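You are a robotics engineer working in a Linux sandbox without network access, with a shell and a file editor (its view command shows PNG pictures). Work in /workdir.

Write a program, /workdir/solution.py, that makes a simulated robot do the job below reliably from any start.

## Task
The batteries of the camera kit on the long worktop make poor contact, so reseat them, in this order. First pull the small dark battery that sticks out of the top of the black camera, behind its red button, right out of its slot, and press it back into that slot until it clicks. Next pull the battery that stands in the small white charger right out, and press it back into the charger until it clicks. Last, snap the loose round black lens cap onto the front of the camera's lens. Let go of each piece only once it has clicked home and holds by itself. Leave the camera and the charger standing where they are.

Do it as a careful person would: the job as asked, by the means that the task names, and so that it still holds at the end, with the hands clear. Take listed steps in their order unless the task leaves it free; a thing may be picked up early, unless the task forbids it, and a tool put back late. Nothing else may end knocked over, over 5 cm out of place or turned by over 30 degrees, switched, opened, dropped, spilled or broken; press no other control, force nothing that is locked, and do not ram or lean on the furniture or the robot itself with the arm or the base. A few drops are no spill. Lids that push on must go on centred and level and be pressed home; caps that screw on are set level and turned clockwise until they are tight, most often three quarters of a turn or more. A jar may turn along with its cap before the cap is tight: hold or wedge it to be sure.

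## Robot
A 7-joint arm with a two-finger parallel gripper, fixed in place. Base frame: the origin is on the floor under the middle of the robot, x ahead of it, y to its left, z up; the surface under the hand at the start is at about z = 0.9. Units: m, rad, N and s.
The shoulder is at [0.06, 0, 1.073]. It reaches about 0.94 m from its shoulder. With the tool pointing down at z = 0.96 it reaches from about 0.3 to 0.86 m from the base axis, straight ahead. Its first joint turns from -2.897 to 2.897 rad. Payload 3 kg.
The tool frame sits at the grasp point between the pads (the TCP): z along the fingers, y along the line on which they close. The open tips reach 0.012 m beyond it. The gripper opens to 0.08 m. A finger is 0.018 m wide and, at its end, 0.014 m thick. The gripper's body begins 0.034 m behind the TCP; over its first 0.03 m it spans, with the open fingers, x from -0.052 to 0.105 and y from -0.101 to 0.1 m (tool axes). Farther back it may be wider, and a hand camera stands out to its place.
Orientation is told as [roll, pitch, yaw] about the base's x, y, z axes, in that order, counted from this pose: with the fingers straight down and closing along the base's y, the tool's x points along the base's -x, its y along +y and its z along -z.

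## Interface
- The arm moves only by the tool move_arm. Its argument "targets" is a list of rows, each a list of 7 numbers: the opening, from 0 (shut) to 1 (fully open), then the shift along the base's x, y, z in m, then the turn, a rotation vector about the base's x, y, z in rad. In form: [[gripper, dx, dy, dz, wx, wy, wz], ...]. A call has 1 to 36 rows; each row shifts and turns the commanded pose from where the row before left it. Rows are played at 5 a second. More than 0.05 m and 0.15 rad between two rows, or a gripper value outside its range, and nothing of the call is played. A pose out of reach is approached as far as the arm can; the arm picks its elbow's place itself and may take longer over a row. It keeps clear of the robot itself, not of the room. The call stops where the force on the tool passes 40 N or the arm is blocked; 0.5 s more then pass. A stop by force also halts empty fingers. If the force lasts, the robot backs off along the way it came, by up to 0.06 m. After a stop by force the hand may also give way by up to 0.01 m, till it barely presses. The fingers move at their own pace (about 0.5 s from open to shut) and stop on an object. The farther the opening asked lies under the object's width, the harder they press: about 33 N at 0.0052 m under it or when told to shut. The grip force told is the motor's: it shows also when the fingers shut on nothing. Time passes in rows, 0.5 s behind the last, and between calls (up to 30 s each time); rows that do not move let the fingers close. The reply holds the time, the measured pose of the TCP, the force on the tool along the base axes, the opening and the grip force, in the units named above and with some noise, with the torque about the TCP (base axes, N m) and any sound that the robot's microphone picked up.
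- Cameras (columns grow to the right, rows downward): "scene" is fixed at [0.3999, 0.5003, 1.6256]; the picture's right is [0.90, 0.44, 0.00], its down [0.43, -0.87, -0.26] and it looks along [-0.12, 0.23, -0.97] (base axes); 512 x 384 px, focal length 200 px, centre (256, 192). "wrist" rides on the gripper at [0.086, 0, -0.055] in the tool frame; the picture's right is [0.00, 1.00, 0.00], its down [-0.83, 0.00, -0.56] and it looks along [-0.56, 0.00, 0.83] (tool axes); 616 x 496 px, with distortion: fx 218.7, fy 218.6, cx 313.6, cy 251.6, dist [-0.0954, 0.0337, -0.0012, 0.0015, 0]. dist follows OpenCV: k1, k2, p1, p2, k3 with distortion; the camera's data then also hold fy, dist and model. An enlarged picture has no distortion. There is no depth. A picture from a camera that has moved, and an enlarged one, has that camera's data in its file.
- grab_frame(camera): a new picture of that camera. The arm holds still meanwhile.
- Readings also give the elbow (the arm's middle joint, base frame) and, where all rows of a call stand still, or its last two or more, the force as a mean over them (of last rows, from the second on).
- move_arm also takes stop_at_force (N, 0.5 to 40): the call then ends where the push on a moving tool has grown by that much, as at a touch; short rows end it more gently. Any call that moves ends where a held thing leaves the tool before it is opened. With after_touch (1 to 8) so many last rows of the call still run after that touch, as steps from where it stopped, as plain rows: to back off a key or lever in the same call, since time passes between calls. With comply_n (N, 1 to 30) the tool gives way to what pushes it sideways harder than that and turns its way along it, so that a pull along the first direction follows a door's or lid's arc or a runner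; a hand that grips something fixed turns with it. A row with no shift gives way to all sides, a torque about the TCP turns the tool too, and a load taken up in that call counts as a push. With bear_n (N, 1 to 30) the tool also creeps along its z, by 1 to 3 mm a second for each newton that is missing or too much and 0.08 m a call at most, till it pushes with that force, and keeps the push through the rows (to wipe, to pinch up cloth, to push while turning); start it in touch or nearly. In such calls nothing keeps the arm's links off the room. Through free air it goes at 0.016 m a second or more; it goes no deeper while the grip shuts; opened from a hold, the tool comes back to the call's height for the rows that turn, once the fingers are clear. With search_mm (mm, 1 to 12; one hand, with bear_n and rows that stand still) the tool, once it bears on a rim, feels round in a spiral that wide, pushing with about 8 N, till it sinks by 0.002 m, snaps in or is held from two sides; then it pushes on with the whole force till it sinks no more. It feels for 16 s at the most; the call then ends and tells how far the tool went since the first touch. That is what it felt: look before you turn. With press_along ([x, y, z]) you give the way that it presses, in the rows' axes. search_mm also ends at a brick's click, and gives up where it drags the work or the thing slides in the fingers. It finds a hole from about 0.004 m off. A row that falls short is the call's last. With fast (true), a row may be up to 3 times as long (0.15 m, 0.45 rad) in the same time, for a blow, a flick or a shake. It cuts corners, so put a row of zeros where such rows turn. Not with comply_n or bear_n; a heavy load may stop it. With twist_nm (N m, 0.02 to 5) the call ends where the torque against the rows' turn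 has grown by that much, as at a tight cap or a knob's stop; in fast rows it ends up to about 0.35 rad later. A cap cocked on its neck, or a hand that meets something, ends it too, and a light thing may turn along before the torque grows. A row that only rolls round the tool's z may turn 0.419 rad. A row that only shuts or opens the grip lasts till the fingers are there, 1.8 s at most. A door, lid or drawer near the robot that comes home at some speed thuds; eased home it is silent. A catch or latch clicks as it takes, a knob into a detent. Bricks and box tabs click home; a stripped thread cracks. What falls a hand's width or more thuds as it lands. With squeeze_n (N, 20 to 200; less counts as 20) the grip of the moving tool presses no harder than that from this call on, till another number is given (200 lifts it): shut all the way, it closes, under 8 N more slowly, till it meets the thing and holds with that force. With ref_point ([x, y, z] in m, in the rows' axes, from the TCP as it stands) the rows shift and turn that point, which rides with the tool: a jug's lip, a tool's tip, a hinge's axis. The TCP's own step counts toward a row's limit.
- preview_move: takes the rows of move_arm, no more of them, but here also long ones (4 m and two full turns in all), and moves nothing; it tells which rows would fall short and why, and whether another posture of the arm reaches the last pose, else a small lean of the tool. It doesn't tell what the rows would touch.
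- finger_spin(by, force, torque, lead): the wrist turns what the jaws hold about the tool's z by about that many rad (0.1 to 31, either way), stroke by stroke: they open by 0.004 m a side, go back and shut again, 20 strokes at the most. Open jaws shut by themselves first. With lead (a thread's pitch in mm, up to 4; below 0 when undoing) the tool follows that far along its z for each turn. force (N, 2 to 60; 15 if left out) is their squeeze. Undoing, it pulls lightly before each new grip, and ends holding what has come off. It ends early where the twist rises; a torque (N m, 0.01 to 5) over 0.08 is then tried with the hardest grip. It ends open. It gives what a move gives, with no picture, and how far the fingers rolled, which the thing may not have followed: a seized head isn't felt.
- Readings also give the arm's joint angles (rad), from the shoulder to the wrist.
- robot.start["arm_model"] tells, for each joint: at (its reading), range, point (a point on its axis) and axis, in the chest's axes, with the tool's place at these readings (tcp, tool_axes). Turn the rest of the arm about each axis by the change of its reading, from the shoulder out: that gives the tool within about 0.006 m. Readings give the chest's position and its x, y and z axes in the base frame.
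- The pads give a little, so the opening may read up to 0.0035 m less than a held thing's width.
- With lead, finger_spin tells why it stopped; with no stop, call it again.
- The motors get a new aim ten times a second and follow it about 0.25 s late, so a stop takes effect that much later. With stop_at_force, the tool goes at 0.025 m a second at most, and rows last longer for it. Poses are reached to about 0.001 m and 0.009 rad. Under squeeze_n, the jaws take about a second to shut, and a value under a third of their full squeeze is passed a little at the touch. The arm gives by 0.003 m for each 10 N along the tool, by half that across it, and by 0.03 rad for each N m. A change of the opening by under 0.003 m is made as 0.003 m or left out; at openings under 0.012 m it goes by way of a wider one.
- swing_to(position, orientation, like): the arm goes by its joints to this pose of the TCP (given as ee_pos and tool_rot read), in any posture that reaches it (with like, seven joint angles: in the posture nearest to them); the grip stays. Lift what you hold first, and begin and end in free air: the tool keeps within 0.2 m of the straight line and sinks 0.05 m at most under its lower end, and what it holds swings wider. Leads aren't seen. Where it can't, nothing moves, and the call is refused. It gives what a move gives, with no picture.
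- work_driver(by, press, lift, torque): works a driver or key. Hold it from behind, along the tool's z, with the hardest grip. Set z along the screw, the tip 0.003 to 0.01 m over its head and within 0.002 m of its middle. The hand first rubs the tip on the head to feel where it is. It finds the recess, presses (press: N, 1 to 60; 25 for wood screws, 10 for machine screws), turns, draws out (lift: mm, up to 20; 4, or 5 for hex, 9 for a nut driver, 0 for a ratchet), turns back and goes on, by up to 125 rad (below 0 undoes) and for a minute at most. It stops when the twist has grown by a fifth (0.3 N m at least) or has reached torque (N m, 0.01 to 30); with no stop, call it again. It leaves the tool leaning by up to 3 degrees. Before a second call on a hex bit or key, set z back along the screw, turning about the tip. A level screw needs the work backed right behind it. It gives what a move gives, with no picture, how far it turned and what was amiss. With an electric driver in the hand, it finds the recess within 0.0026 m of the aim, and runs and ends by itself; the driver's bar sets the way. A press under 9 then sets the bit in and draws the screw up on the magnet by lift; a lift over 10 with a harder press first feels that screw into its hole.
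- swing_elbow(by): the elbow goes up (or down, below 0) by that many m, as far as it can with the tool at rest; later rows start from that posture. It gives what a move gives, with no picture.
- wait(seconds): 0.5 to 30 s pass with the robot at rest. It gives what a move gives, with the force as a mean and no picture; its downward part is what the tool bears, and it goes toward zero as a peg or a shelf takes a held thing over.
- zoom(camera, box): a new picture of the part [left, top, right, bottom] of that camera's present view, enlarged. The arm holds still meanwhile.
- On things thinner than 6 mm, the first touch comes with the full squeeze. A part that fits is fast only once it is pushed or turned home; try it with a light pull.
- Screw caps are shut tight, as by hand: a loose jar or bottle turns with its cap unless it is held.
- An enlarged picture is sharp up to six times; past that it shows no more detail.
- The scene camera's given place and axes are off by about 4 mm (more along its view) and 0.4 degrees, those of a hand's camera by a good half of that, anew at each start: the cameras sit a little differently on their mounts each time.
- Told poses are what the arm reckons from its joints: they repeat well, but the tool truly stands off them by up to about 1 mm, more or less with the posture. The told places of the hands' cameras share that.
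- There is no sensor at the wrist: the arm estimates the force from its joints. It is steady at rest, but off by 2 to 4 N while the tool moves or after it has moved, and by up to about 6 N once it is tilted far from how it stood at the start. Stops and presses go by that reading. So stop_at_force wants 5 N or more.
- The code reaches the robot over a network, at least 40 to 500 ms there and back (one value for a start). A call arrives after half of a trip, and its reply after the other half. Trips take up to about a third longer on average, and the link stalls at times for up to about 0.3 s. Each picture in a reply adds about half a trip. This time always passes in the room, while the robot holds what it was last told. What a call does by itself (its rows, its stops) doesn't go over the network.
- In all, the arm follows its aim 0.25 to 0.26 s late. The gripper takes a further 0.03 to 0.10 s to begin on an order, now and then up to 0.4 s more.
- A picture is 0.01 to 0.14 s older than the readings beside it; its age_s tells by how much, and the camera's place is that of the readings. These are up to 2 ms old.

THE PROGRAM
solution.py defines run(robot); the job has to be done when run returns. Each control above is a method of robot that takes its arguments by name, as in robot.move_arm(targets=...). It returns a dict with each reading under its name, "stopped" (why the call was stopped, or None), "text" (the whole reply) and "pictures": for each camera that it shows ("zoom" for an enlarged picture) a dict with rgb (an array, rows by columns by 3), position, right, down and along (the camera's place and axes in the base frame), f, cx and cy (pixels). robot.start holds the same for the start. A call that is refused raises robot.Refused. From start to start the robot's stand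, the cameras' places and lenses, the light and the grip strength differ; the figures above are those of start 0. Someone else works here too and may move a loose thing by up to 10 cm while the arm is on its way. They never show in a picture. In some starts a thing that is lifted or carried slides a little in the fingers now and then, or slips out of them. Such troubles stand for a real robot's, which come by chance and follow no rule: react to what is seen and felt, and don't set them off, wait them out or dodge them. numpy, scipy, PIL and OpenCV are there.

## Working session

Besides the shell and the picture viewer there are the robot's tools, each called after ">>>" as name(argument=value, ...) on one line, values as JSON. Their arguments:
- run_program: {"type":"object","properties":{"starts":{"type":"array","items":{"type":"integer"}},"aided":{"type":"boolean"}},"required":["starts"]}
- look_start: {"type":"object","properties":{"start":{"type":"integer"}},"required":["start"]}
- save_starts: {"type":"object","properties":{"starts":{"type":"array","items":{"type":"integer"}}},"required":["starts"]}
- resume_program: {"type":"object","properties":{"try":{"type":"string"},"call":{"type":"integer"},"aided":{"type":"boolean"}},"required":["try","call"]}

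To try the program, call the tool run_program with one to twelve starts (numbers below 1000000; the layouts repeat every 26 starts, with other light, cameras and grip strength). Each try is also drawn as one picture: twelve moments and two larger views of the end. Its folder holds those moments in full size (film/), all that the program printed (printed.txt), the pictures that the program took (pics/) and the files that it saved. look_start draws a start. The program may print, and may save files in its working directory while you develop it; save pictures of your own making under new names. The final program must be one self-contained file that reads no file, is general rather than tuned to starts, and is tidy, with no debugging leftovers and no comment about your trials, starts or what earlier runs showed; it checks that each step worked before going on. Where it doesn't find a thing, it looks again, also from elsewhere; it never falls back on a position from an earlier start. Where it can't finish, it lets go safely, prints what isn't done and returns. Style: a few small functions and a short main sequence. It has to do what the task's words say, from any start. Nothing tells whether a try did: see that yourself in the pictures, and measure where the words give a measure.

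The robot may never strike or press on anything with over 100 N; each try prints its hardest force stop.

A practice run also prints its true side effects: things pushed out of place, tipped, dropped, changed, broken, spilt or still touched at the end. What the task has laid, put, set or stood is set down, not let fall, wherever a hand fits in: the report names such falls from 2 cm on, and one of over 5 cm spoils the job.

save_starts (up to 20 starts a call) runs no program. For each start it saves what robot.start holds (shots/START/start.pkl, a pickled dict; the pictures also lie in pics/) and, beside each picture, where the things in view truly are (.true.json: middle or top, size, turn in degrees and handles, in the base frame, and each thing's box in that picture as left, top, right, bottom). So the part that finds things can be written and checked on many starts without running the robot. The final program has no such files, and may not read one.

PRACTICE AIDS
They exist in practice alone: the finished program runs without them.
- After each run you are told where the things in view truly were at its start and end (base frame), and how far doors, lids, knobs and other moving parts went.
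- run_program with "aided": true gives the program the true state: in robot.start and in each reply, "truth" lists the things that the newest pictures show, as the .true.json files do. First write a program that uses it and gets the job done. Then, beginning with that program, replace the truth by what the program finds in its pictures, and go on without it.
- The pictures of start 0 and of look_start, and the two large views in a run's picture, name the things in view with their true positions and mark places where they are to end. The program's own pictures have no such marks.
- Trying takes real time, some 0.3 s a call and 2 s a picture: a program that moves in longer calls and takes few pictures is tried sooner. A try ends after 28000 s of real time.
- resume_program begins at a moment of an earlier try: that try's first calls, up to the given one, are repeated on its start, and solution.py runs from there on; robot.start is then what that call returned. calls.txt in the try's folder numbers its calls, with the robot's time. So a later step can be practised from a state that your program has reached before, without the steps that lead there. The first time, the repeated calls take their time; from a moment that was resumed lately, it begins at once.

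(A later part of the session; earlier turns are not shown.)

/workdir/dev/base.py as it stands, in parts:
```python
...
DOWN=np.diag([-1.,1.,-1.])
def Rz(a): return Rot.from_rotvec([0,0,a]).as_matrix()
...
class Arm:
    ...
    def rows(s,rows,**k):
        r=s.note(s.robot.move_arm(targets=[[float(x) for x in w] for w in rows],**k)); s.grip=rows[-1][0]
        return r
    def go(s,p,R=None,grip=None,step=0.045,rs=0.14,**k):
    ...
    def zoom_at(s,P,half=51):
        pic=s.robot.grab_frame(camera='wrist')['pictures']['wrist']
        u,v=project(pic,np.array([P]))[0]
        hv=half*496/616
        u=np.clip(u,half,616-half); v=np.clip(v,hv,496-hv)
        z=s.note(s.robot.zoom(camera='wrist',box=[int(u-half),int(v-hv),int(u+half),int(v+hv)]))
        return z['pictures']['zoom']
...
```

>>> run_program(starts=[0], aided=true)

```text
start 0: the program ran to its end; ended at 17 s after 23 calls; force stops 0; side effects: none; picture: runs/004_start0/film.png
truly, at the start (base frame, m): camera middle [0.36, 0.626, 0.948], turned 0.0 degrees; battery charger middle [0.15, 0.676, 0.921], turned 0.0 degrees; lens focus ring middle [0.362, 0.582, 0.937], turned to 0.0 degrees (shut 0.0, open 90.0); shutter button middle [0.308, 0.599, 0.973], slid to -0.0 (shut 0.0, open 0.002); camera power button middle [0.308, 0.622, 0.973], slid to -0.0 (shut 0.0, open 0.002); camera battery middle [0.311, 0.649, 0.962], turned 0.0 degrees; mode dial middle [0.404, 0.637, 0.978], turned to 0.0 degrees (shut 0.0, open 200.0); spare battery middle [0.15, 0.682, 0.947], turned 0.0 degrees
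truly, at the end (base frame, m): camera middle [0.36, 0.626, 0.948], turned 0.0 degrees; battery charger middle [0.15, 0.676, 0.921], turned 0.0 degrees; lens focus ring middle [0.362, 0.582, 0.937], turned to 0.0 degrees (shut 0.0, open 90.0); shutter button middle [0.308, 0.599, 0.973], slid to -0.0 (shut 0.0, open 0.002); camera power button middle [0.308, 0.622, 0.973], slid to -0.0 (shut 0.0, open 0.002); mode dial middle [0.404, 0.637, 0.978], turned to 0.0 degrees (shut 0.0, open 200.0); camera battery middle [0.311, 0.649, 0.962], turned 0.0 degrees; lens cap middle [0.55, 0.45, 0.905], turned 0.0 degrees; spare battery middle [0.15, 0.682, 0.947], turned 0.0 degrees; teaspoon middle [0.63, 0.56, 0.907], turned 10.0 degrees
truly, parts that move: lens focus ring turns from 0 (shut) to 90 (open) degrees: 0 at the start, 0 to 0 on the way, 0 at the end; shutter button slides from 0 (shut) to 2 (open) mm: -0 at the start, -0 to -0 on the way, -0 at the end; camera power button slides from 0 (shut) to 2 (open) mm: -0 at the start, -0 to -0 on the way, -0 at the end; mode dial turns from 0 (shut) to 200 (open) degrees: 0 at the start, 0 to 0 on the way, 0 at the end; kettle lid turns from 0 (shut) to 82 (open) degrees: -0 at the start, -0 to -0 on the way, -0 at the end
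.9, 0.914], 'handles': [[0.611, 0.557, 0.907]]}, 'battery charger cord': {'name': 'battery charger cord', 'centre': [0.169, 0.85, 0.935], 'corners': [[0.177, 0.94, 1.034], [0.15, 0.717, 0.912], [0.163, 0.722, 0.908], [0.18, 0.94, 1.04]], 'top_z': 1.04}, 'jar of chickpeas': {'name': 'jar of chickpeas', 'centre': [0.264, 0.899, 1.342], 'size': [0.1, 0.1, 0.164], 'yaw': 17.0, 'tilt': 0, 'foot_top_z': [1.26, 1.424]}, 'battery charger plug': {'name': 'battery charger plug', 'centre': [0.18, 0.951, 1.07], 'size': [0.036, 0.04, 0.043], 'yaw': 0.0, 'tilt': 90, 'foot_top_z': [1.05, 1.09]}, 'kettle base plug': {'name': 'kettle base plug', 'centre': [0.57, 0.951, 1.07], 'size': [0.036, 0.04, 0.043], 'yaw': 0.0, 'tilt': 90, 'foot_top_z': [1.05, 1.09]}, 'jar of corn flakes': {'name': 'jar of corn flakes', 'centre': [0.152, 0.899, 1.342], 'size': [0.1, 0.1, 0.164], 'yaw': 9.0, 'tilt': 0, 'foot_top_z': [1.26, 1.424]}, 'kettle base cord': {'name': 'kettle base cord', 'centre': [0.632, 0.898, 0.93], 'corners': [[0.563, 0.941, 0.962], [0.562, 0.938, 0.933], [0.778, 0.838, 0.908], [0.778, 0.838, 0.908]], 'top_z': 1.04}, 'tea towel': {'name': 'tea towel', 'centre': [-0.152, 0.69, 0.903], 'corners': [[-0.034, 0.856, 0.901], [-0.262, 0.854, 0.902], [-0.266, 0.523, 0.901], [-0.035, 0.528, 0.901]], 'top_z': 0.916, 'own_corners': [[-0.266, 0.523, 0.901], [-0.261, 0.525, 0.903], [-0.262, 0.532, 0.904], [-0.262, 0.536, 0.906]], 'lies_open': 0.27}, 'kitchen roll': {'name': 'kitchen roll', 'centre': [-0.098, 0.893, 1.181], 'size': [0.23, 0.102, 0.107], 'yaw': 0.0, 'tilt': 0, 'foot_top_z': [1.127, 1.235]}, 'jar of coffee beans': {'name': 'jar of coffee beans', 'centre': [0.04, 0.899, 1.342], 'size': [0.1, 0.1, 0.164], 'yaw': 1.0, 'tilt': 0, 'foot_top_z': [1.26, 1.424]}, 'jar of kidney beans': {'name':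 'jar of kidney beans', 'centre': [-0.072, 0.899, 1.342], 'size': [0.1, 0.1, 0.164], 'yaw': -7.0, 'tilt': 0, 'foot_top_z': [1.26, 1.424]}, 'kettle': {'name': 'kettle', 'centre': [0.777, 0.75, 1.014], 'size': [0.219, 0.156, 0.196], 'yaw': 180.0, 'tilt': 0, 'foot_top_z': [0.916, 1.112], 'handles': [[0.683, 0.75, 1.029]]}, 'kettle base': {'name': 'kettle base', 'centre': [0.808, 0.75, 0.911], 'size': [0.179, 0.179, 0.023], 'yaw': 180.0, 'tilt': 0, 'foot_top_z': [0.9, 0.923]}, 'kettle lid': {'name': 'kettle lid', 'centre': [0.805, 0.749, 1.115], 'handles': [[0.821, 0.75, 1.138]], 'moves': 'turns', 'axis': [0.0, -1.0, 0.0], 'pivot': [0.746, 0.75, 1.115], 'now': -0.0, 'shut_open': [0.0, 82.0]}}
```

```bash
cd /workdir; ls runs/004_start0 runs/004_start0/pics; cut -c1-600 runs/004_start0/printed.txt; cat runs/004_start0/calls.txt | cut -c1-200
```

```text
runs/004_start0:
calls.txt
film
film.png
pics
printed.txt
solution.py

runs/004_start0/pics:
000_scene.json
000_scene.png
000_wrist.json
000_wrist.png
002_wrist.json
002_wrist.png
003_zoom.json
003_zoom.png
006_wrist.json
006_wrist.png
007_zoom.json
007_zoom.png
008_wrist.json
008_wrist.png
009_zoom.json
009_zoom.png
011_wrist.json
011_wrist.png
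012_zoom.json
012_zoom.png
014_wrist.json
014_wrist.png
015_zoom.json
015_zoom.png
019_wrist.json
019_wrist.png
020_zoom.json
020_zoom.png
022_wrist.json
022_wrist.png
023_zoom.json
023_zoom.png
024_wrist.json
024_wrist.png
025_zoom.json
025_zoom.png
dict_keys(['stopped', 'text', 'clock', 'ee_pos', 'tool_rot', 'force', 'moment', 'opening', 'grasp_force', 'joint angles', 'elbow', 'chest position', 'chest axes', 'truth', 'pictures', 'arm_model'])
clock: 3.0
ee_pos: [0.3602, 0.5718, 1.1022]
tool_rot: [0.002, 0.003, 1.574]
force: [1.0, -1.2, -1.3]
moment: [0.12, 0.06, 0.04]
opening: 0.0799
grasp_force: 0.1
joint angles: [1.068, 0.286, 0.023, 1.607, -0.007, 1.251, -0.482]
elbow: [0.139, 0.1479, 1.3531]
joints allow a turn about the tool's z of: [2.618, -3.142]
chest position: [-0.0002, -0.0003, 1.0729]
chest axes: [[1.0, 0.0, 0.0001], [0.0, 1.0, 0.0002], [-0.0001, -0.0002, 1.0]]
dict_keys(['stopped', 'text', 'clock', 'ee_pos', 'tool_rot', 'force', 'moment', 'opening', 'grasp_force', 'joint angles', 'elbow', "joints allow a turn about the tool's z of", 'chest position', 'chest axes', 'truth', 'pictures']) dict_keys([])
{'position': array([0.3605, 0.486 , 1.1578]), 'right': array([-1.0e+00, -5.0e-04, -1.8e-03]), 'down': array([-0.0014,  0.8274,  0.5615]), 'along': array([ 0.0012,  0.5615, -0.8274]), 'f': 729.1, 'cx': 310.8, 'cy': 253.6, 'age_s': 0.046, 'rgb': (500, 616, 3)}
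[ 8.99036833e-20  4.04890195e-04 -1.00000216e+00]
 t 5.2 [0.3592, 0.6283, 1.0856] [0.0, 0.361, 1.567] F [0.3, 0.7, -1.0] M [-0.06, 0.1, 0.06] op 0.0799 0.0 None []
 t 6.8 [0.3492, 0.6307, 1.0842] [-0.004, 0.37, 1.568] F [-0.2, -2.1, 0.8] M [0.27, 0.03, 0.08] op 0.0799 0.1 None []
 t 9.6 [0.1501, 0.6561, 1.0771] [-0.002, 0.001, 1.565] F [1.7, -0.2, -1.5] M [0.05, 0.09, 0.05] op 0.0799 0.1 None []
 t 12.9 [0.5512, 0.3666, 1.0977] [0.007, -0.003, 1.576] F [0.7, 0.3, -1.5] M [-0.03, 0.04, 0.01] op 0.0799 0.0 None []
 t 14.1 [0.5494, 0.4401, 0.9913] [-0.003, 0.005, 1.573] F [0.1, -1.7, 0.1] M [0.19, -0.06, -0.07] op 0.0799 0.1 None []
 t 16.3 [0.3626, 0.4593, 1.0427] [0.0, -0.499, 1.572] F [1.2, 0.2, -0.5] M [0.02, -0.03, 0.08] op 0.0799 0.0 None []
{'camera': {'name': 'camera', 'centre': [0.36, 0.626, 0.948], 'size': [0.151, 0.082, 0.096], 'yaw': 0.0, 'tilt': 0, 'foot_top_z': [0.9, 0.996]}, 'battery charger': {'name': 'battery charger', 'centre': [0.15, 0.676, 0.921], 'size': [0.072, 0.08, 0.043], 'yaw': 0.0, 'tilt': 0, 'foot_top_z': [0.9, 0.943]}, 'lens focus ring': {'name': 'lens focus ring', 'centre': [0.362, 0.582, 0.937], 'handles': [[0.362, 0.587, 0.937]], 'moves': 'turns', 'axis': [0.0, -1.0, 0.0], 'pivot': [0.362, 0.599, 0.937], 'now': 0.0, 'shut_open': [0.0, 90.0]}, 'shutter button': {'name': 'shutter button', 'centre': [0.308, 
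1 3.0 s move_arm
2 3.1 s grab_frame
3 3.3 s zoom
4 5.2 s move_arm
5 5.3 s grab_frame
6 5.5 s zoom
7 5.7 s grab_frame
8 5.9 s zoom
9 6.8 s move_arm
10 7.0 s grab_frame
11 7.3 s zoom
12 9.6 s move_arm
13 9.7 s grab_frame
14 9.9 s zoom
15 12.9 s move_arm
16 14.1 s move_arm
17 14.2 s grab_frame
18 14.5 s zoom
19 16.3 s move_arm
20 16.4 s grab_frame
21 16.6 s zoom
22 16.8 s grab_frame
23 17.0 s zoom
```

View /workdir/runs/004_start0/film.png

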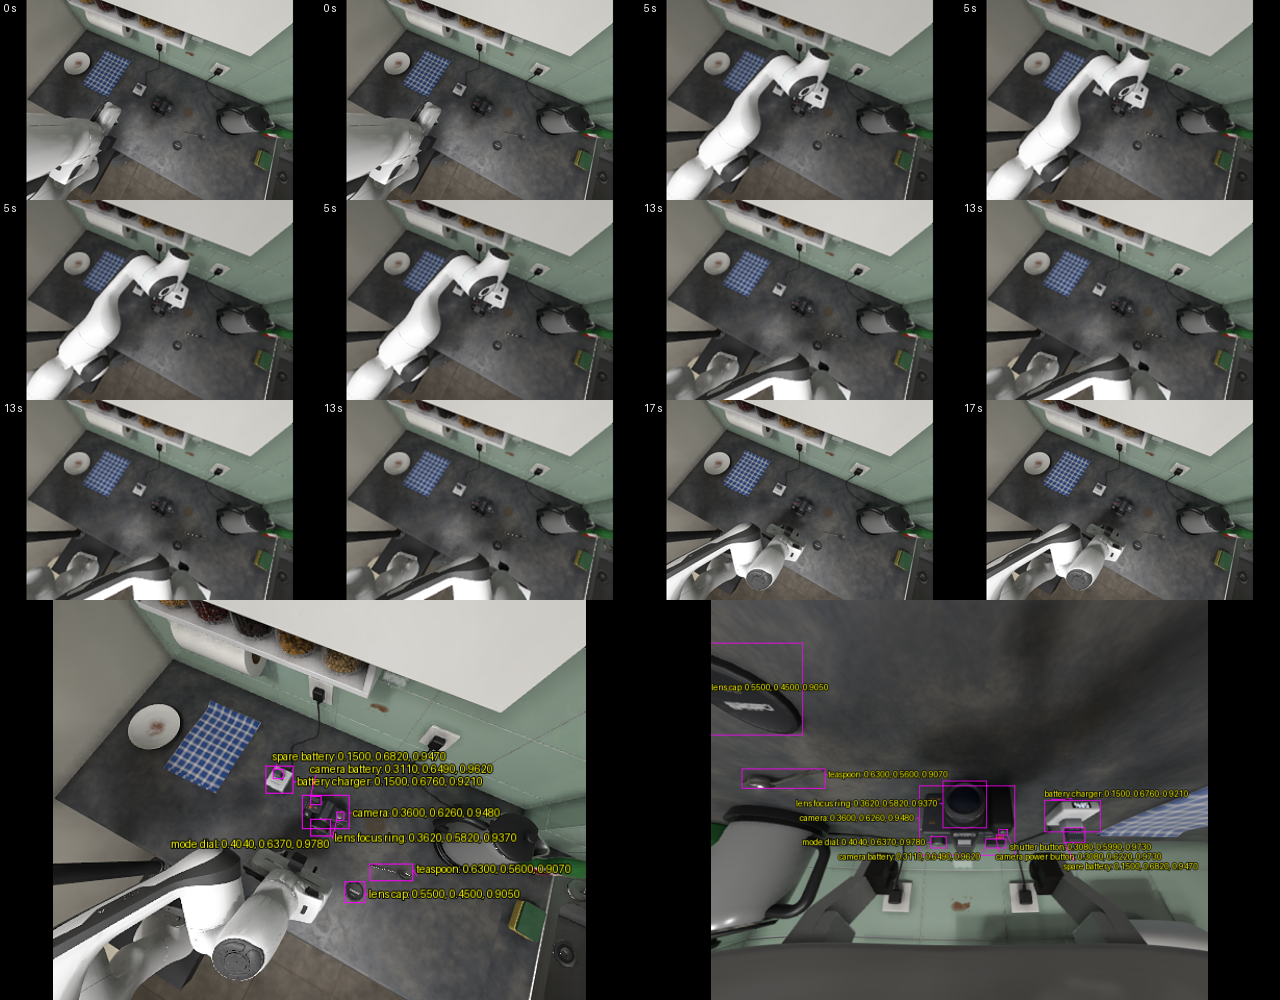

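```bash
cd /workdir; cat > dev/mont.py <<'E'
import sys,glob
from PIL import Image,ImageDraw
import numpy as np
out=sys.argv[1]; cols=int(sys.argv[2]); gam=float(sys.argv[3]); fs=sys.argv[4:]
ims=[Image.open(f).convert('RGB') for f in fs]
w=max(i.size[0] for i in ims);h=max(i.size[1] for i in ims)
M=Image.new('RGB',(w*cols,h*((len(ims)+cols-1)//cols)))
for i,im in enumerate(ims):
    im=Image.fromarray((255*(np.array(im)/255.)**gam).astype('uint8'))
    ImageDraw.Draw(im).text((3,3),fs[i][-34:],fill=(255,255,0))
    M.paste(im,(i%cols*w,i//cols*h))
M.save(out)
E
python3 dev/mont.py m.png 3 0.6 runs/004_start0/pics/*zoom.png
```

```text
(no output)
```

View /workdir/m.png

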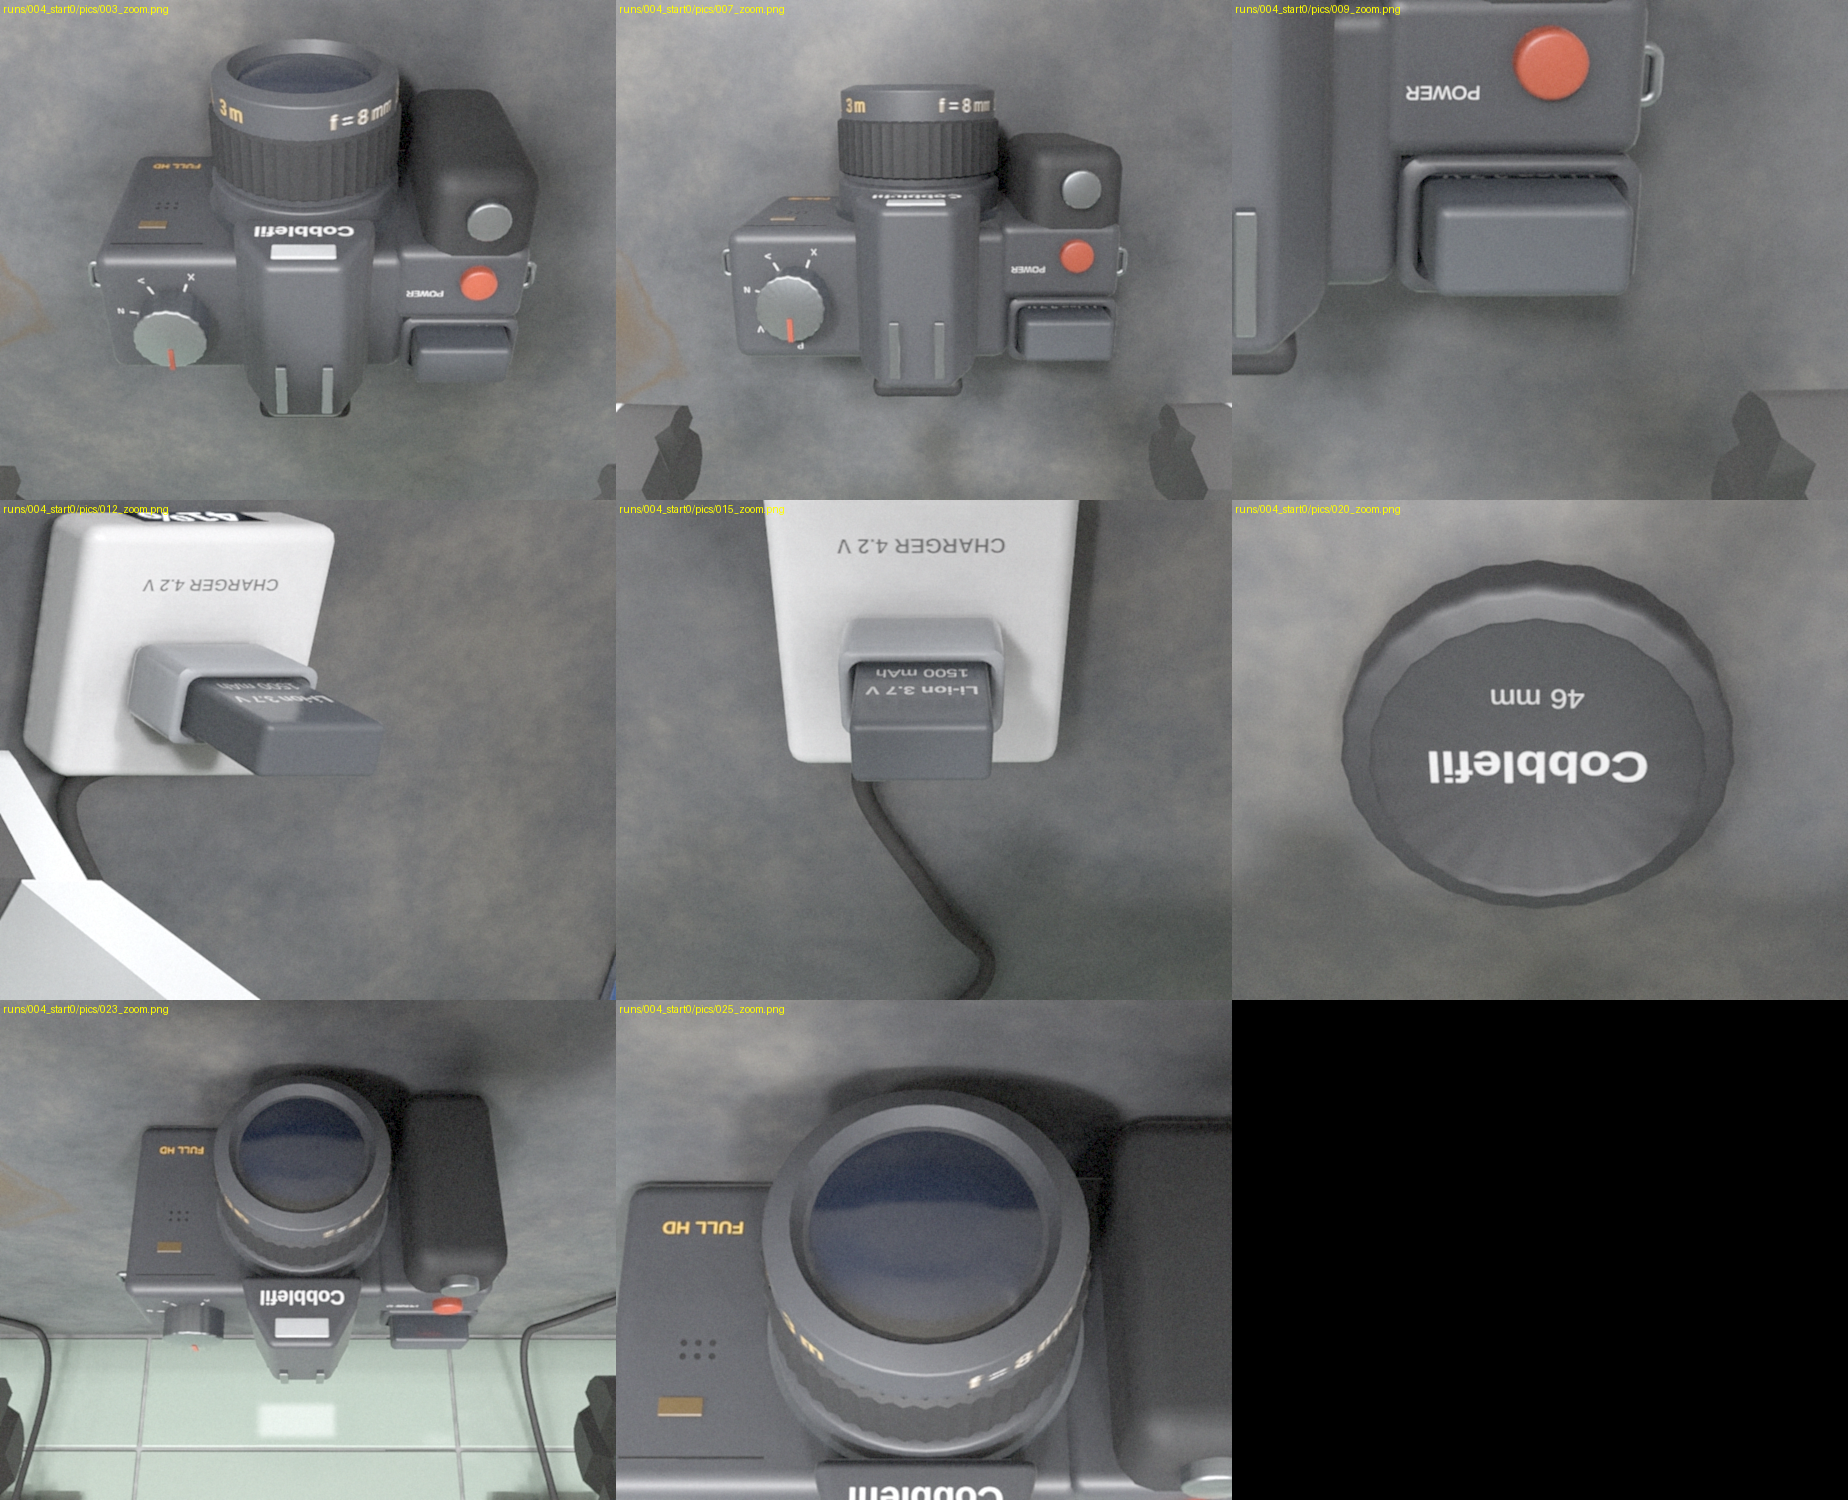

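```bash
cd /workdir; cat >> dev/base.py <<'E'
def extra(r):
    std=('clock','ee_pos','tool_rot','force:','moment','opening','grasp_force','joint angles','elbow','joints allow','chest')
    return [l for l in r['text'].split('\n') if not l.startswith(std)]
def show(s,tag=''):
    r=s.r; print(tag,'t',r['clock'],r['ee_pos'],r['tool_rot'],'F',r['force'],'M',r['moment'],'op',r['opening'],r['grasp_force'],r['stopped'],extra(r))
Arm.show=show
def fine(s,p,R,n=3,tol=0.0003,**k):
    for i in range(n):
        s.go(p,R,**k)
        if np.linalg.norm(s.p-p)<tol and Rot.from_matrix(R@s.R.T).magnitude()<0.003: break
Arm.fine=fine
E
cat > dev/e2.py <<'E'
def run(robot):
    a=Arm(robot)
    bat=np.array([0.311,0.649,0.982]); sp=np.array([0.15,0.682,0.967])
    R=Rz(np.pi/2)@DOWN
    P=np.array([0.3,0.45,0.93])
    a.go(P,R); a.show('go')
    for i in range(3): a.rows([[1,0,0,0,0,0,0]]); a.show('still')
    for i in range(4): a.go(P,R); a.show('corr')
    for i in range(4): a.rows([[1,0.0005,0,0,0,0,0]]); a.show('dx')
    for i in range(4): a.rows([[1,-0.0005,0,0,0,0,0]]); a.show('-dx')
    for g in (1,0.74,0.38,0.19,0):
        a.go(P,R,grip=g); a.rows([[g,0,0,0,0,0,0]]*3); a.show('g')
        robot.grab_frame(camera='wrist')
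        robot.zoom(camera='wrist',box=[160,230,470,480])
        a.rows([[g,0,0,-0.002,0,0,0]]*15,stop_at_force=6); a.show('touch')
    a.go([0.3,0.45,1.05],R,grip=0.48)
    a.go(bat+[0,0,0.05],R); a.fine(bat+[0,0,0.02],R); a.show('above')
    a.zoom_at(bat,100)
    a.fine(bat+[0,0,0.004],R); a.show('at')
    a.zoom_at(bat,100)
    a.rows([[0,0,0,0,0,0,0]]*3); a.show('shut')
    a.zoom_at(bat,100)
    for i in range(12):
        a.rows([[0,0,0,0.001,0,0,0]]); a.show('pull'); 
    a.zoom_at(bat,100); print(a.truth['camera'],a.truth['camera battery'])
    a.rows([[0,0,0,0.01,0,0,0]]*3); a.show('out')
    a.zoom_at(bat,100); print(a.truth['camera'],a.truth['camera battery'])
    a.rows([[0,0,0,-0.005,0,0,0]]*6,stop_at_force=10); a.show('in')
    for i in range(18):
        a.rows([[0,0,0,-0.001,0,0,0]]); a.show('push'); 
        if a.r['force'][2]>25: break
    a.zoom_at(bat,100); print(a.truth['camera'],a.truth['camera battery'])
    a.rows([[0.48,0,0,0,0,0,0]]*3); a.show('open')
    a.go(bat+[0,0,0.06],R)
    a.zoom_at(bat,100); print(a.truth['camera'],a.truth['camera battery'])
E
cat dev/base.py dev/e2.py > solution.py
```

```text
(no output)
```

>>> run_program(starts=[0], aided=true)

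```text
start 0: the program ran to its end; ended at 91 s after 98 calls; force stops 0; side effects: none; picture: runs/005_start0/film.png
truly, at the start (base frame, m): camera middle [0.36, 0.626, 0.948], turned 0.0 degrees; battery charger middle [0.15, 0.676, 0.921], turned 0.0 degrees; lens focus ring middle [0.362, 0.582, 0.937], turned to 0.0 degrees (shut 0.0, open 90.0); shutter button middle [0.308, 0.599, 0.973], slid to -0.0 (shut 0.0, open 0.002); camera power button middle [0.308, 0.622, 0.973], slid to -0.0 (shut 0.0, open 0.002); camera battery middle [0.311, 0.649, 0.962], turned 0.0 degrees; mode dial middle [0.404, 0.637, 0.978], turned to 0.0 degrees (shut 0.0, open 200.0); spare battery middle [0.15, 0.682, 0.947], turned 0.0 degrees
truly, at the end (base frame, m): camera middle [0.363, 0.627, 0.948], turned 0.0 degrees; battery charger middle [0.15, 0.676, 0.921], turned 0.0 degrees; lens focus ring middle [0.365, 0.583, 0.937], turned to 0.0 degrees (shut 0.0, open 90.0); camera power button middle [0.311, 0.624, 0.973], slid to -0.0 (shut 0.0, open 0.002); camera battery middle [0.315, 0.651, 0.962], turned 0.0 degrees; shutter button middle [0.311, 0.601, 0.973], slid to -0.0 (shut 0.0, open 0.002); mode dial middle [0.407, 0.638, 0.978], turned to 0.0 degrees (shut 0.0, open 200.0); spare battery middle [0.15, 0.682, 0.947], turned 0.0 degrees; battery charger cord middle [0.169, 0.85, 0.935]; battery charger plug middle [0.18, 0.951, 1.07], turned 0.0 degrees; lens cap middle [0.55, 0.45, 0.905], turned 0.0 degrees; teaspoon middle [0.63, 0.56, 0.907], turned 10.0 degrees; jar of chickpeas middle [0.264, 0.899, 1.342], turned 17.0 degrees; kettle base plug middle [0.57, 0.951, 1.07], turned 0.0 degrees; jar of corn flakes middle [0.152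, 0.899, 1.342], turned 9.0 degrees; kettle base cord middle [0.632, 0.898, 0.93]
truly, parts that move: lens focus ring turns from 0 (shut) to 90 (open) degrees: 0 at the start, 0 to 0 on the way, 0 at the end; shutter button slides from 0 (shut) to 2 (open) mm: -0 at the start, -0 to -0 on the way, -0 at the end; camera power button slides from 0 (shut) to 2 (open) mm: -0 at the start, -0 to -0 on the way, -0 at the end; mode dial turns from 0 (shut) to 200 (open) degrees: 0 at the start, 0 to 0 on the way, 0 at the end
9928] [-0.001, 0.0, 1.572] F [0.3, -0.8, -4.2] M [0.05, 0.1, 0.17] op 0.0292 32.8 None []
push t 75.4 [0.3111, 0.6494, 0.9916] [-0.001, 0.0, 1.572] F [1.1, -0.8, -4.2] M [0.08, 0.19, 0.21] op 0.0292 32.2 None []
push t 76.2 [0.3114, 0.649, 0.9914] [-0.003, 0.0, 1.572] F [0.8, -1.3, -4.1] M [0.15, 0.19, 0.16] op 0.0292 32.8 None []
push t 77.1 [0.3109, 0.6494, 0.9896] [-0.001, 0.0, 1.572] F [1.2, -0.9, -4.3] M [0.12, 0.22, 0.21] op 0.0292 32.7 None []
push t 77.9 [0.3111, 0.6493, 0.9885] [-0.001, 0.0, 1.572] F [0.8, -1.2, -4.6] M [0.15, 0.21, 0.23] op 0.0292 32.9 None []
push t 78.8 [0.311, 0.6492, 0.9875] [-0.001, 0.0, 1.572] F [0.6, -1.3, -5.3] M [0.19, 0.19, 0.26] op 0.0292 32.9 None []
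push t 79.6 [0.3113, 0.6489, 0.987] [-0.002, 0.0, 1.575] F [0.9, -1.1, -4.8] M [0.18, 0.25, 0.25] op 0.0292 32.9 None []
push t 80.5 [0.3112, 0.6492, 0.9859] [-0.002, 0.002, 1.572] F [0.0, -0.8, -4.2] M [0.14, 0.14, 0.15] op 0.0292 32.6 None []
push t 81.3 [0.3111, 0.6494, 0.9857] [-0.001, 0.002, 1.574] F [0.1, 0.1, -2.1] M [0.04, 0.15, 0.15] op 0.0292 32.9 None []
push t 82.2 [0.3112, 0.6494, 0.9856] [-0.001, 0.004, 1.574] F [0.6, -0.2, 1.2] M [0.01, 0.2, 0.17] op 0.0292 33.1 None []
push t 83.0 [0.3113, 0.6494, 0.9856] [0.0, 0.002, 1.574] F [0.6, -0.5, 3.1] M [0.0, 0.23, 0.15] op 0.0292 33.5 None []
push t 83.8 [0.3113, 0.6494, 0.9856] [0.0, 0.002, 1.574] F [0.6, -0.5, 3.3] M [0.01, 0.24, 0.16] op 0.0292 33.1 None []
push t 84.7 [0.3114, 0.6494, 0.9855] [0.0, 0.003, 1.573] F [0.3, -0.7, 4.6] M [-0.02, 0.26, 0.12] op 0.0292 33.0 None []
push t 85.5 [0.3115, 0.6495, 0.9855] [0.0, 0.003, 1.573] F [0.3, -1.3, 6.6] M [-0.05, 0.29, 0.15] op 0.0292 32.9 None []
push t 86.4 [0.3114, 0.6495, 0.9855] [0.0, 0.002, 1.573] F [-0.2, -2.1, 8.3] M [-0.06, 0.24, 0.11] op 0.0292 32.7 None []
{'name': 'camera', 'centre': [0.361, 0.627, 0.948], 'size': [0.151, 0.082, 0.096], 'yaw': 1.0, 'tilt': 0, 'foot_top_z': [0.9, 0.996]} {'name': 'camera battery', 'centre': [0.311, 0.65, 0.962], 'size': [0.03, 0.015, 0.04], 'yaw': 1.0, 'tilt': 0, 'foot_top_z': [0.942, 0.982]}
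open t 89.1 [0.3112, 0.6494, 0.9856] [-0.002, 0.002, 1.573] F [0.1, -0.4, -1.1] M [0.06, 0.01, 0.07] op 0.0381 0.1 None ['mean force: [-0.14, -0.39, -1.21]']
{'name': 'camera', 'centre': [0.363, 0.627, 0.948], 'size': [0.151, 0.082, 0.096], 'yaw': 0.0, 'tilt': 0, 'foot_top_z': [0.9, 0.996]} {'name': 'camera battery', 'centre': [0.315, 0.651, 0.962], 'size': [0.03, 0.015, 0.04], 'yaw': 0.0, 'tilt': 0, 'foot_top_z': [0.942, 0.982]}
```

```bash
cd /workdir; cut -c1-330 runs/005_start0/printed.txt; python3 dev/mont.py m.png 4 0.6 runs/005_start0/pics/*zoom.png
```

```text
go t 3.1 [0.3, 0.4506, 0.9293] [-0.002, -0.002, 1.573] F [0.8, -1.5, -1.7] M [0.22, 0.05, 0.14] op 0.0799 0.1 None []
still t 3.9 [0.2997, 0.4505, 0.9295] [0.0, -0.002, 1.573] F [0.7, -1.4, -1.8] M [0.18, 0.03, 0.14] op 0.0799 0.0 None ['mean force: [0.69, -1.36, -1.86]']
still t 4.8 [0.2997, 0.4505, 0.9295] [0.0, -0.002, 1.573] F [0.6, -1.4, -1.8] M [0.2, 0.02, 0.12] op 0.0799 0.0 None ['mean force: [0.69, -1.34, -1.84]']
still t 5.7 [0.2997, 0.4505, 0.9295] [0.0, -0.002, 1.573] F [0.7, -1.3, -1.8] M [0.17, 0.03, 0.12] op 0.0799 0.0 None ['mean force: [0.7, -1.34, -1.85]']
corr t 6.7 [0.3001, 0.4496, 0.9303] [0.0, -0.002, 1.573] F [0.6, -1.3, -1.2] M [0.15, 0.1, 0.03] op 0.0799 0.2 None []
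corr t 7.5 [0.2997, 0.4503, 0.9303] [-0.005, 0.007, 1.564] F [0.6, -1.0, -1.1] M [0.13, 0.03, 0.07] op 0.0799 0.0 None []
corr t 8.4 [0.2997, 0.4502, 0.9293] [0.0, -0.002, 1.572] F [0.3, -0.9, -2.3] M [0.16, -0.02, 0.01] op 0.0799 0.1 None []
corr t 9.2 [0.3005, 0.4493, 0.9306] [0.007, 0.002, 1.573] F [0.4, -1.0, -2.0] M [0.15, 0.01, -0.05] op 0.0799 0.0 None []
dx t 10.1 [0.3013, 0.4497, 0.9305] [0.007, 0.002, 1.573] F [0.4, -1.1, -2.7] M [0.15, 0.0, -0.06] op 0.0799 0.1 None []
dx t 10.9 [0.3012, 0.4497, 0.9305] [0.007, 0.002, 1.573] F [0.2, -1.1, -2.6] M [0.15, -0.05, -0.08] op 0.0799 0.0 None []
dx t 11.7 [0.3024, 0.4501, 0.9307] [0.007, 0.002, 1.573] F [0.1, -0.9, -2.1] M [0.06, -0.04, -0.03] op 0.0799 0.1 None []
dx t 12.6 [0.3023, 0.4501, 0.9307] [0.007, 0.002, 1.573] F [0.0, -1.1, -2.1] M [0.07, -0.07, -0.04] op 0.0799 0.1 None []
-dx t 13.4 [0.3023, 0.4501, 0.9307] [0.007, 0.002, 1.573] F [0.0, -1.0, -2.3] M [0.06, -0.05, -0.03] op 0.0799 0.0 None []
-dx t 14.3 [0.3015, 0.4496, 0.9303] [0.007, 0.002, 1.573] F [0.1, -1.0, -2.0] M [0.1, 0.03, -0.08] op 0.0799 0.0 None []
-dx t 15.1 [0.3015, 0.4497, 0.9304] [0.007, 0.002, 1.573] F [-0.1, -1.0, -1.9] M [0.1, -0.01, -0.08] op 0.0799 0.1 None []
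-dx t 15.9 [0.3015, 0.4496, 0.9304] [0.007, 0.002, 1.573] F [0.1, -1.1, -1.8] M [0.1, 0.0, -0.09] op 0.0799 0.0 None []
g t 18.1 [0.2995, 0.4503, 0.9302] [-0.002, -0.002, 1.573] F [0.5, -1.3, -1.3] M [0.24, -0.03, -0.11] op 0.0799 0.0 None ['mean force: [0.36, -1.34, -1.36]']
touch t 21.5 [0.2988, 0.4506, 0.912] [0.0, -0.002, 1.573] F [1.4, -0.8, 0.6] M [-0.1, 0.16, 0.19] op 0.0799 0.1 stopped in row 12: the force on the tool changed by as much as was asked; the commanded pose now lies on the row's line, as far along as the tool got ["stopped in row 12: the force on the tool changed by as much as was
g t 24.1 [0.3005, 0.4491, 0.9303] [0.0, -0.002, 1.564] F [0.7, 0.0, -2.2] M [0.09, 0.03, -0.18] op 0.0591 0.0 None ['mean force: [0.72, -0.03, -2.27]']
touch t 27.4 [0.3005, 0.4499, 0.9122] [0.0, -0.002, 1.564] F [1.6, -1.6, -0.6] M [0.07, 0.14, 0.24] op 0.0591 0.0 stopped in row 11: the force on the tool changed by as much as was asked; the commanded pose now lies on the row's line, as far along as the tool got ["stopped in row 11: the force on the tool changed by as much as w
g t 30.0 [0.3, 0.4495, 0.9297] [0.0, -0.002, 1.573] F [0.8, -0.6, -1.9] M [0.17, 0.14, 0.01] op 0.03 0.0 None ['mean force: [0.83, -0.64, -1.95]']
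touch t 33.4 [0.3003, 0.4498, 0.912] [0.0, -0.002, 1.573] F [1.7, -0.6, -1.6] M [-0.07, 0.23, 0.22] op 0.03 0.1 stopped in row 12: the force on the tool changed by as much as was asked; the commanded pose now lies on the row's line, as far along as the tool got ["stopped in row 12: the force on the tool changed by as much as was
g t 35.5 [0.2997, 0.4496, 0.9298] [0.0, -0.002, 1.573] F [0.4, -0.9, -1.6] M [0.2, 0.01, -0.03] op 0.0151 0.0 None ['mean force: [0.45, -0.89, -1.54]']
touch t 38.9 [0.3, 0.45, 0.9121] [0.0, 0.0, 1.573] F [0.3, 0.2, -0.2] M [-0.17, 0.05, 0.06] op 0.0151 0.1 stopped in row 12: the force on the tool changed by as much as was asked; the commanded pose now lies on the row's line, as far along as the tool got ["stopped in row 12: the force on the tool changed by as much as was asked
g t 41.5 [0.2995, 0.4496, 0.9298] [0.0, -0.002, 1.573] F [0.7, 0.2, -0.6] M [0.02, 0.04, -0.19] op 0.0 25.9 None ['mean force: [0.65, 0.13, -0.82]']
touch t 44.8 [0.2999, 0.4501, 0.912] [0.0, 0.0, 1.573] F [0.0, 0.2, 0.2] M [-0.04, -0.05, 0.1] op 0.0 26.2 stopped in row 12: the force on the tool changed by as much as was asked; the commanded pose now lies on the row's line, as far along as the tool got ["stopped in row 12: the force on the tool changed by as much as was aske
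above t 51.9 [0.3114, 0.6495, 1.0013] [-0.002, -0.004, 1.562] F [1.1, -0.1, -0.9] M [0.01, 0.15, 0.09] op 0.0381 0.0 None []
at t 54.9 [0.3112, 0.6489, 0.9857] [0.002, 0.0, 1.572] F [-0.5, -0.2, 1.8] M [0.03, 0.05, 0.12] op 0.0378 0.0 None []
shut t 56.7 [0.3122, 0.6491, 0.9858] [0.003, 0.0, 1.572] F [2.7, 1.2, 2.2] M [-0.02, 0.18, 0.09] op 0.0292 32.7 None ['mean force: [2.02, 1.09, 2.08]']
pull t 58.0 [0.3119, 0.6488, 0.9858] [0.004, 0.0, 1.574] F [3.0, 1.3, 0.2] M [0.05, 0.18, 0.11] op 0.0292 33.3 None []
pull t 58.9 [0.3118, 0.6486, 0.9855] [0.004, 0.0, 1.574] F [0.8, -0.3, -2.4] M [0.02, 0.15, 0.09] op 0.0292 33.1 None []
pull t 59.7 [0.3117, 0.6487, 0.9863] [0.005, -0.002, 1.573] F [1.3, -0.9, -3.8] M [0.14, 0.26, -0.02] op 0.0292 32.7 None []
pull t 60.5 [0.3116, 0.6488, 0.9876] [0.005, -0.002, 1.573] F [1.0, -0.8, -4.4] M [0.15, 0.2, -0.07] op 0.0292 33.2 None []
pull t 61.4 [0.3116, 0.6489, 0.9887] [0.005, -0.002, 1.573] F [0.7, -0.9, -4.7] M [0.17, 0.18, -0.12] op 0.0292 33.5 None []
pull t 62.2 [0.3114, 0.6489, 0.9898] [0.005, -0.002, 1.573] F [0.7, -0.8, -4.7] M [0.13, 0.18, -0.13] op 0.0292 33.1 None []
pull t 63.1 [0.3113, 0.6491, 0.9907] [0.005, -0.002, 1.573] F [0.7, -0.7, -5.0] M [0.1, 0.16, -0.11] op 0.0292 32.6 None []
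pull t 63.9 [0.3114, 0.6491, 0.9917] [0.005, -0.002, 1.573] F [0.9, -0.4, -5.3] M [0.07, 0.19, -0.12] op 0.0292 33.0 None []
pull t 64.7 [0.3113, 0.6494, 0.9928] [0.005, -0.002, 1.573] F [0.8, -1.0, -5.2] M [0.13, 0.14, -0.09] op 0.0292 32.7 None []
pull t 65.6 [0.3115, 0.6494, 0.9939] [0.005, -0.002, 1.574] F [0.8, -0.6, -5.3] M [0.13, 0.12, -0.08] op 0.0292 33.6 None []
pull t 66.4 [0.3115, 0.6491, 0.9947] [0.006, -0.002, 1.573] F [0.7, -0.7, -4.8] M [0.15, 0.22, -0.06] op 0.0292 33.5 None []
pull t 67.3 [0.3113, 0.6494, 0.9959] [0.006, -0.002, 1.573] F [0.5, -1.1, -4.7] M [0.17, 0.17, -0.07] op 0.0292 32.9 None []
{'name': 'camera', 'centre': [0.36, 0.627, 0.958], 'size': [0.151, 0.082, 0.096], 'yaw': 1.0, 'tilt': 0, 'foot_top_z': [0.91, 1.006]} {'name': 'camera battery', 'centre': [0.311, 0.65, 0.972], 'size': [0.03, 0.015, 0.04], 'yaw': 1.0, 'tilt': 0, 'foot_top_z': [0.952, 0.992]}
out t 68.9 [0.311, 0.6493, 1.0272] [-0.003, 0.0, 1.575] F [1.1, -0.5, -5.0] M [0.11, 0.14, -0.13] op 0.0292 33.7 None []
{'name': 'camera', 'centre': [0.36, 0.627, 0.99], 'size': [0.151, 0.082, 0.096], 'yaw': 1.0, 'tilt': 0, 'foot_top_z': [0.941, 1.038]} {'name': 'camera battery', 'centre': [0.311, 0.65, 1.004], 'size': [0.03, 0.015, 0.04], 'yaw': 1.0, 'tilt': 0, 'foot_top_z': [0.983, 1.024]}
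in t 71.2 [0.3113, 0.6492, 0.9973] [-0.001, 0.0, 1.572] F [0.0, -0.4, -4.6] M [0.17, 0.13, 0.18] op 0.0292 32.9 None []
push t 72.0 [0.3111, 0.6495, 0.9956] [-0.001, 0.0, 1.572] F [0.2, -0.9, -4.2] M [0.2, 0.19, 0.22] op 0.0292 33.4 None []
push t 72.9 [0.3114, 0.6492, 0.9955] [-0.003, 0.0, 1.572] F [0.1, -0.5, -4.2] M [0.12, 0.12, 0.11] op 0.0292 32.8 None []
push t 73.7 [0.3111, 0.6492, 0.9939] [-0.001, 0.0, 1.572] F [0.5, -0.8, -4.3] M [0.07, 0.13, 0.18] op 0.0292 33.0 None []
push t 74.6 [0.3109, 0.6493, 0.9928] [-0.001, 0.0, 1.572] F [0.3, -0.8, -4.2] M [0.05, 0.1, 0.17] op 0.0292 32.8 None []
push t 75.4 [0.3111, 0.6494, 0.9916] [-0.001, 0.0, 1.572] F [1.1, -0.8, -4.2] M [0.08, 0.19, 0.21] op 0.0292 32.2 None []
push t 76.2 [0.3114, 0.649, 0.9914] [-0.003, 0.0, 1.572] F [0.8, -1.3, -4.1] M [0.15, 0.19, 0.16] op 0.0292 32.8 None []
push t 77.1 [0.3109, 0.6494, 0.9896] [-0.001, 0.0, 1.572] F [1.2, -0.9, -4.3] M [0.12, 0.22, 0.21] op 0.0292 32.7 None []
push t 77.9 [0.3111, 0.6493, 0.9885] [-0.001, 0.0, 1.572] F [0.8, -1.2, -4.6] M [0.15, 0.21, 0.23] op 0.0292 32.9 None []
push t 78.8 [0.311, 0.6492, 0.9875] [-0.001, 0.0, 1.572] F [0.6, -1.3, -5.3] M [0.19, 0.19, 0.26] op 0.0292 32.9 None []
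push t 79.6 [0.3113, 0.6489, 0.987] [-0.002, 0.0, 1.575] F [0.9, -1.1, -4.8] M [0.18, 0.25, 0.25] op 0.0292 32.9 None []
push t 80.5 [0.3112, 0.6492, 0.9859] [-0.002, 0.002, 1.572] F [0.0, -0.8, -4.2] M [0.14, 0.14, 0.15] op 0.0292 32.6 None []
push t 81.3 [0.3111, 0.6494, 0.9857] [-0.001, 0.002, 1.574] F [0.1, 0.1, -2.1] M [0.04, 0.15, 0.15] op 0.0292 32.9 None []
push t 82.2 [0.3112, 0.6494, 0.9856] [-0.001, 0.004, 1.574] F [0.6, -0.2, 1.2] M [0.01, 0.2, 0.17] op 0.0292 33.1 None []
push t 83.0 [0.3113, 0.6494, 0.9856] [0.0, 0.002, 1.574] F [0.6, -0.5, 3.1] M [0.0, 0.23, 0.15] op 0.0292 33.5 None []
push t 83.8 [0.3113, 0.6494, 0.9856] [0.0, 0.002, 1.574] F [0.6, -0.5, 3.3] M [0.01, 0.24, 0.16] op 0.0292 33.1 None []
push t 84.7 [0.3114, 0.6494, 0.9855] [0.0, 0.003, 1.573] F [0.3, -0.7, 4.6] M [-0.02, 0.26, 0.12] op 0.0292 33.0 None []
push t 85.5 [0.3115, 0.6495, 0.9855] [0.0, 0.003, 1.573] F [0.3, -1.3, 6.6] M [-0.05, 0.29, 0.15] op 0.0292 32.9 None []
push t 86.4 [0.3114, 0.6495, 0.9855] [0.0, 0.002, 1.573] F [-0.2, -2.1, 8.3] M [-0.06, 0.24, 0.11] op 0.0292 32.7 None []
{'name': 'camera', 'centre': [0.361, 0.627, 0.948], 'size': [0.151, 0.082, 0.096], 'yaw': 1.0, 'tilt': 0, 'foot_top_z': [0.9, 0.996]} {'name': 'camera battery', 'centre': [0.311, 0.65, 0.962], 'size': [0.03, 0.015, 0.04], 'yaw': 1.0, 'tilt': 0, 'foot_top_z': [0.942, 0.982]}
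open t 89.1 [0.3112, 0.6494, 0.9856] [-0.002, 0.002, 1.573] F [0.1, -0.4, -1.1] M [0.06, 0.01, 0.07] op 0.0381 0.1 None ['mean force: [-0.14, -0.39, -1.21]']
{'name': 'camera', 'centre': [0.363, 0.627, 0.948], 'size': [0.151, 0.082, 0.096], 'yaw': 0.0, 'tilt': 0, 'foot_top_z': [0.9, 0.996]} {'name': 'camera battery', 'centre': [0.315, 0.651, 0.962], 'size': [0.03, 0.015, 0.04], 'yaw': 0.0, 'tilt': 0, 'foot_top_z': [0.942, 0.982]}
```

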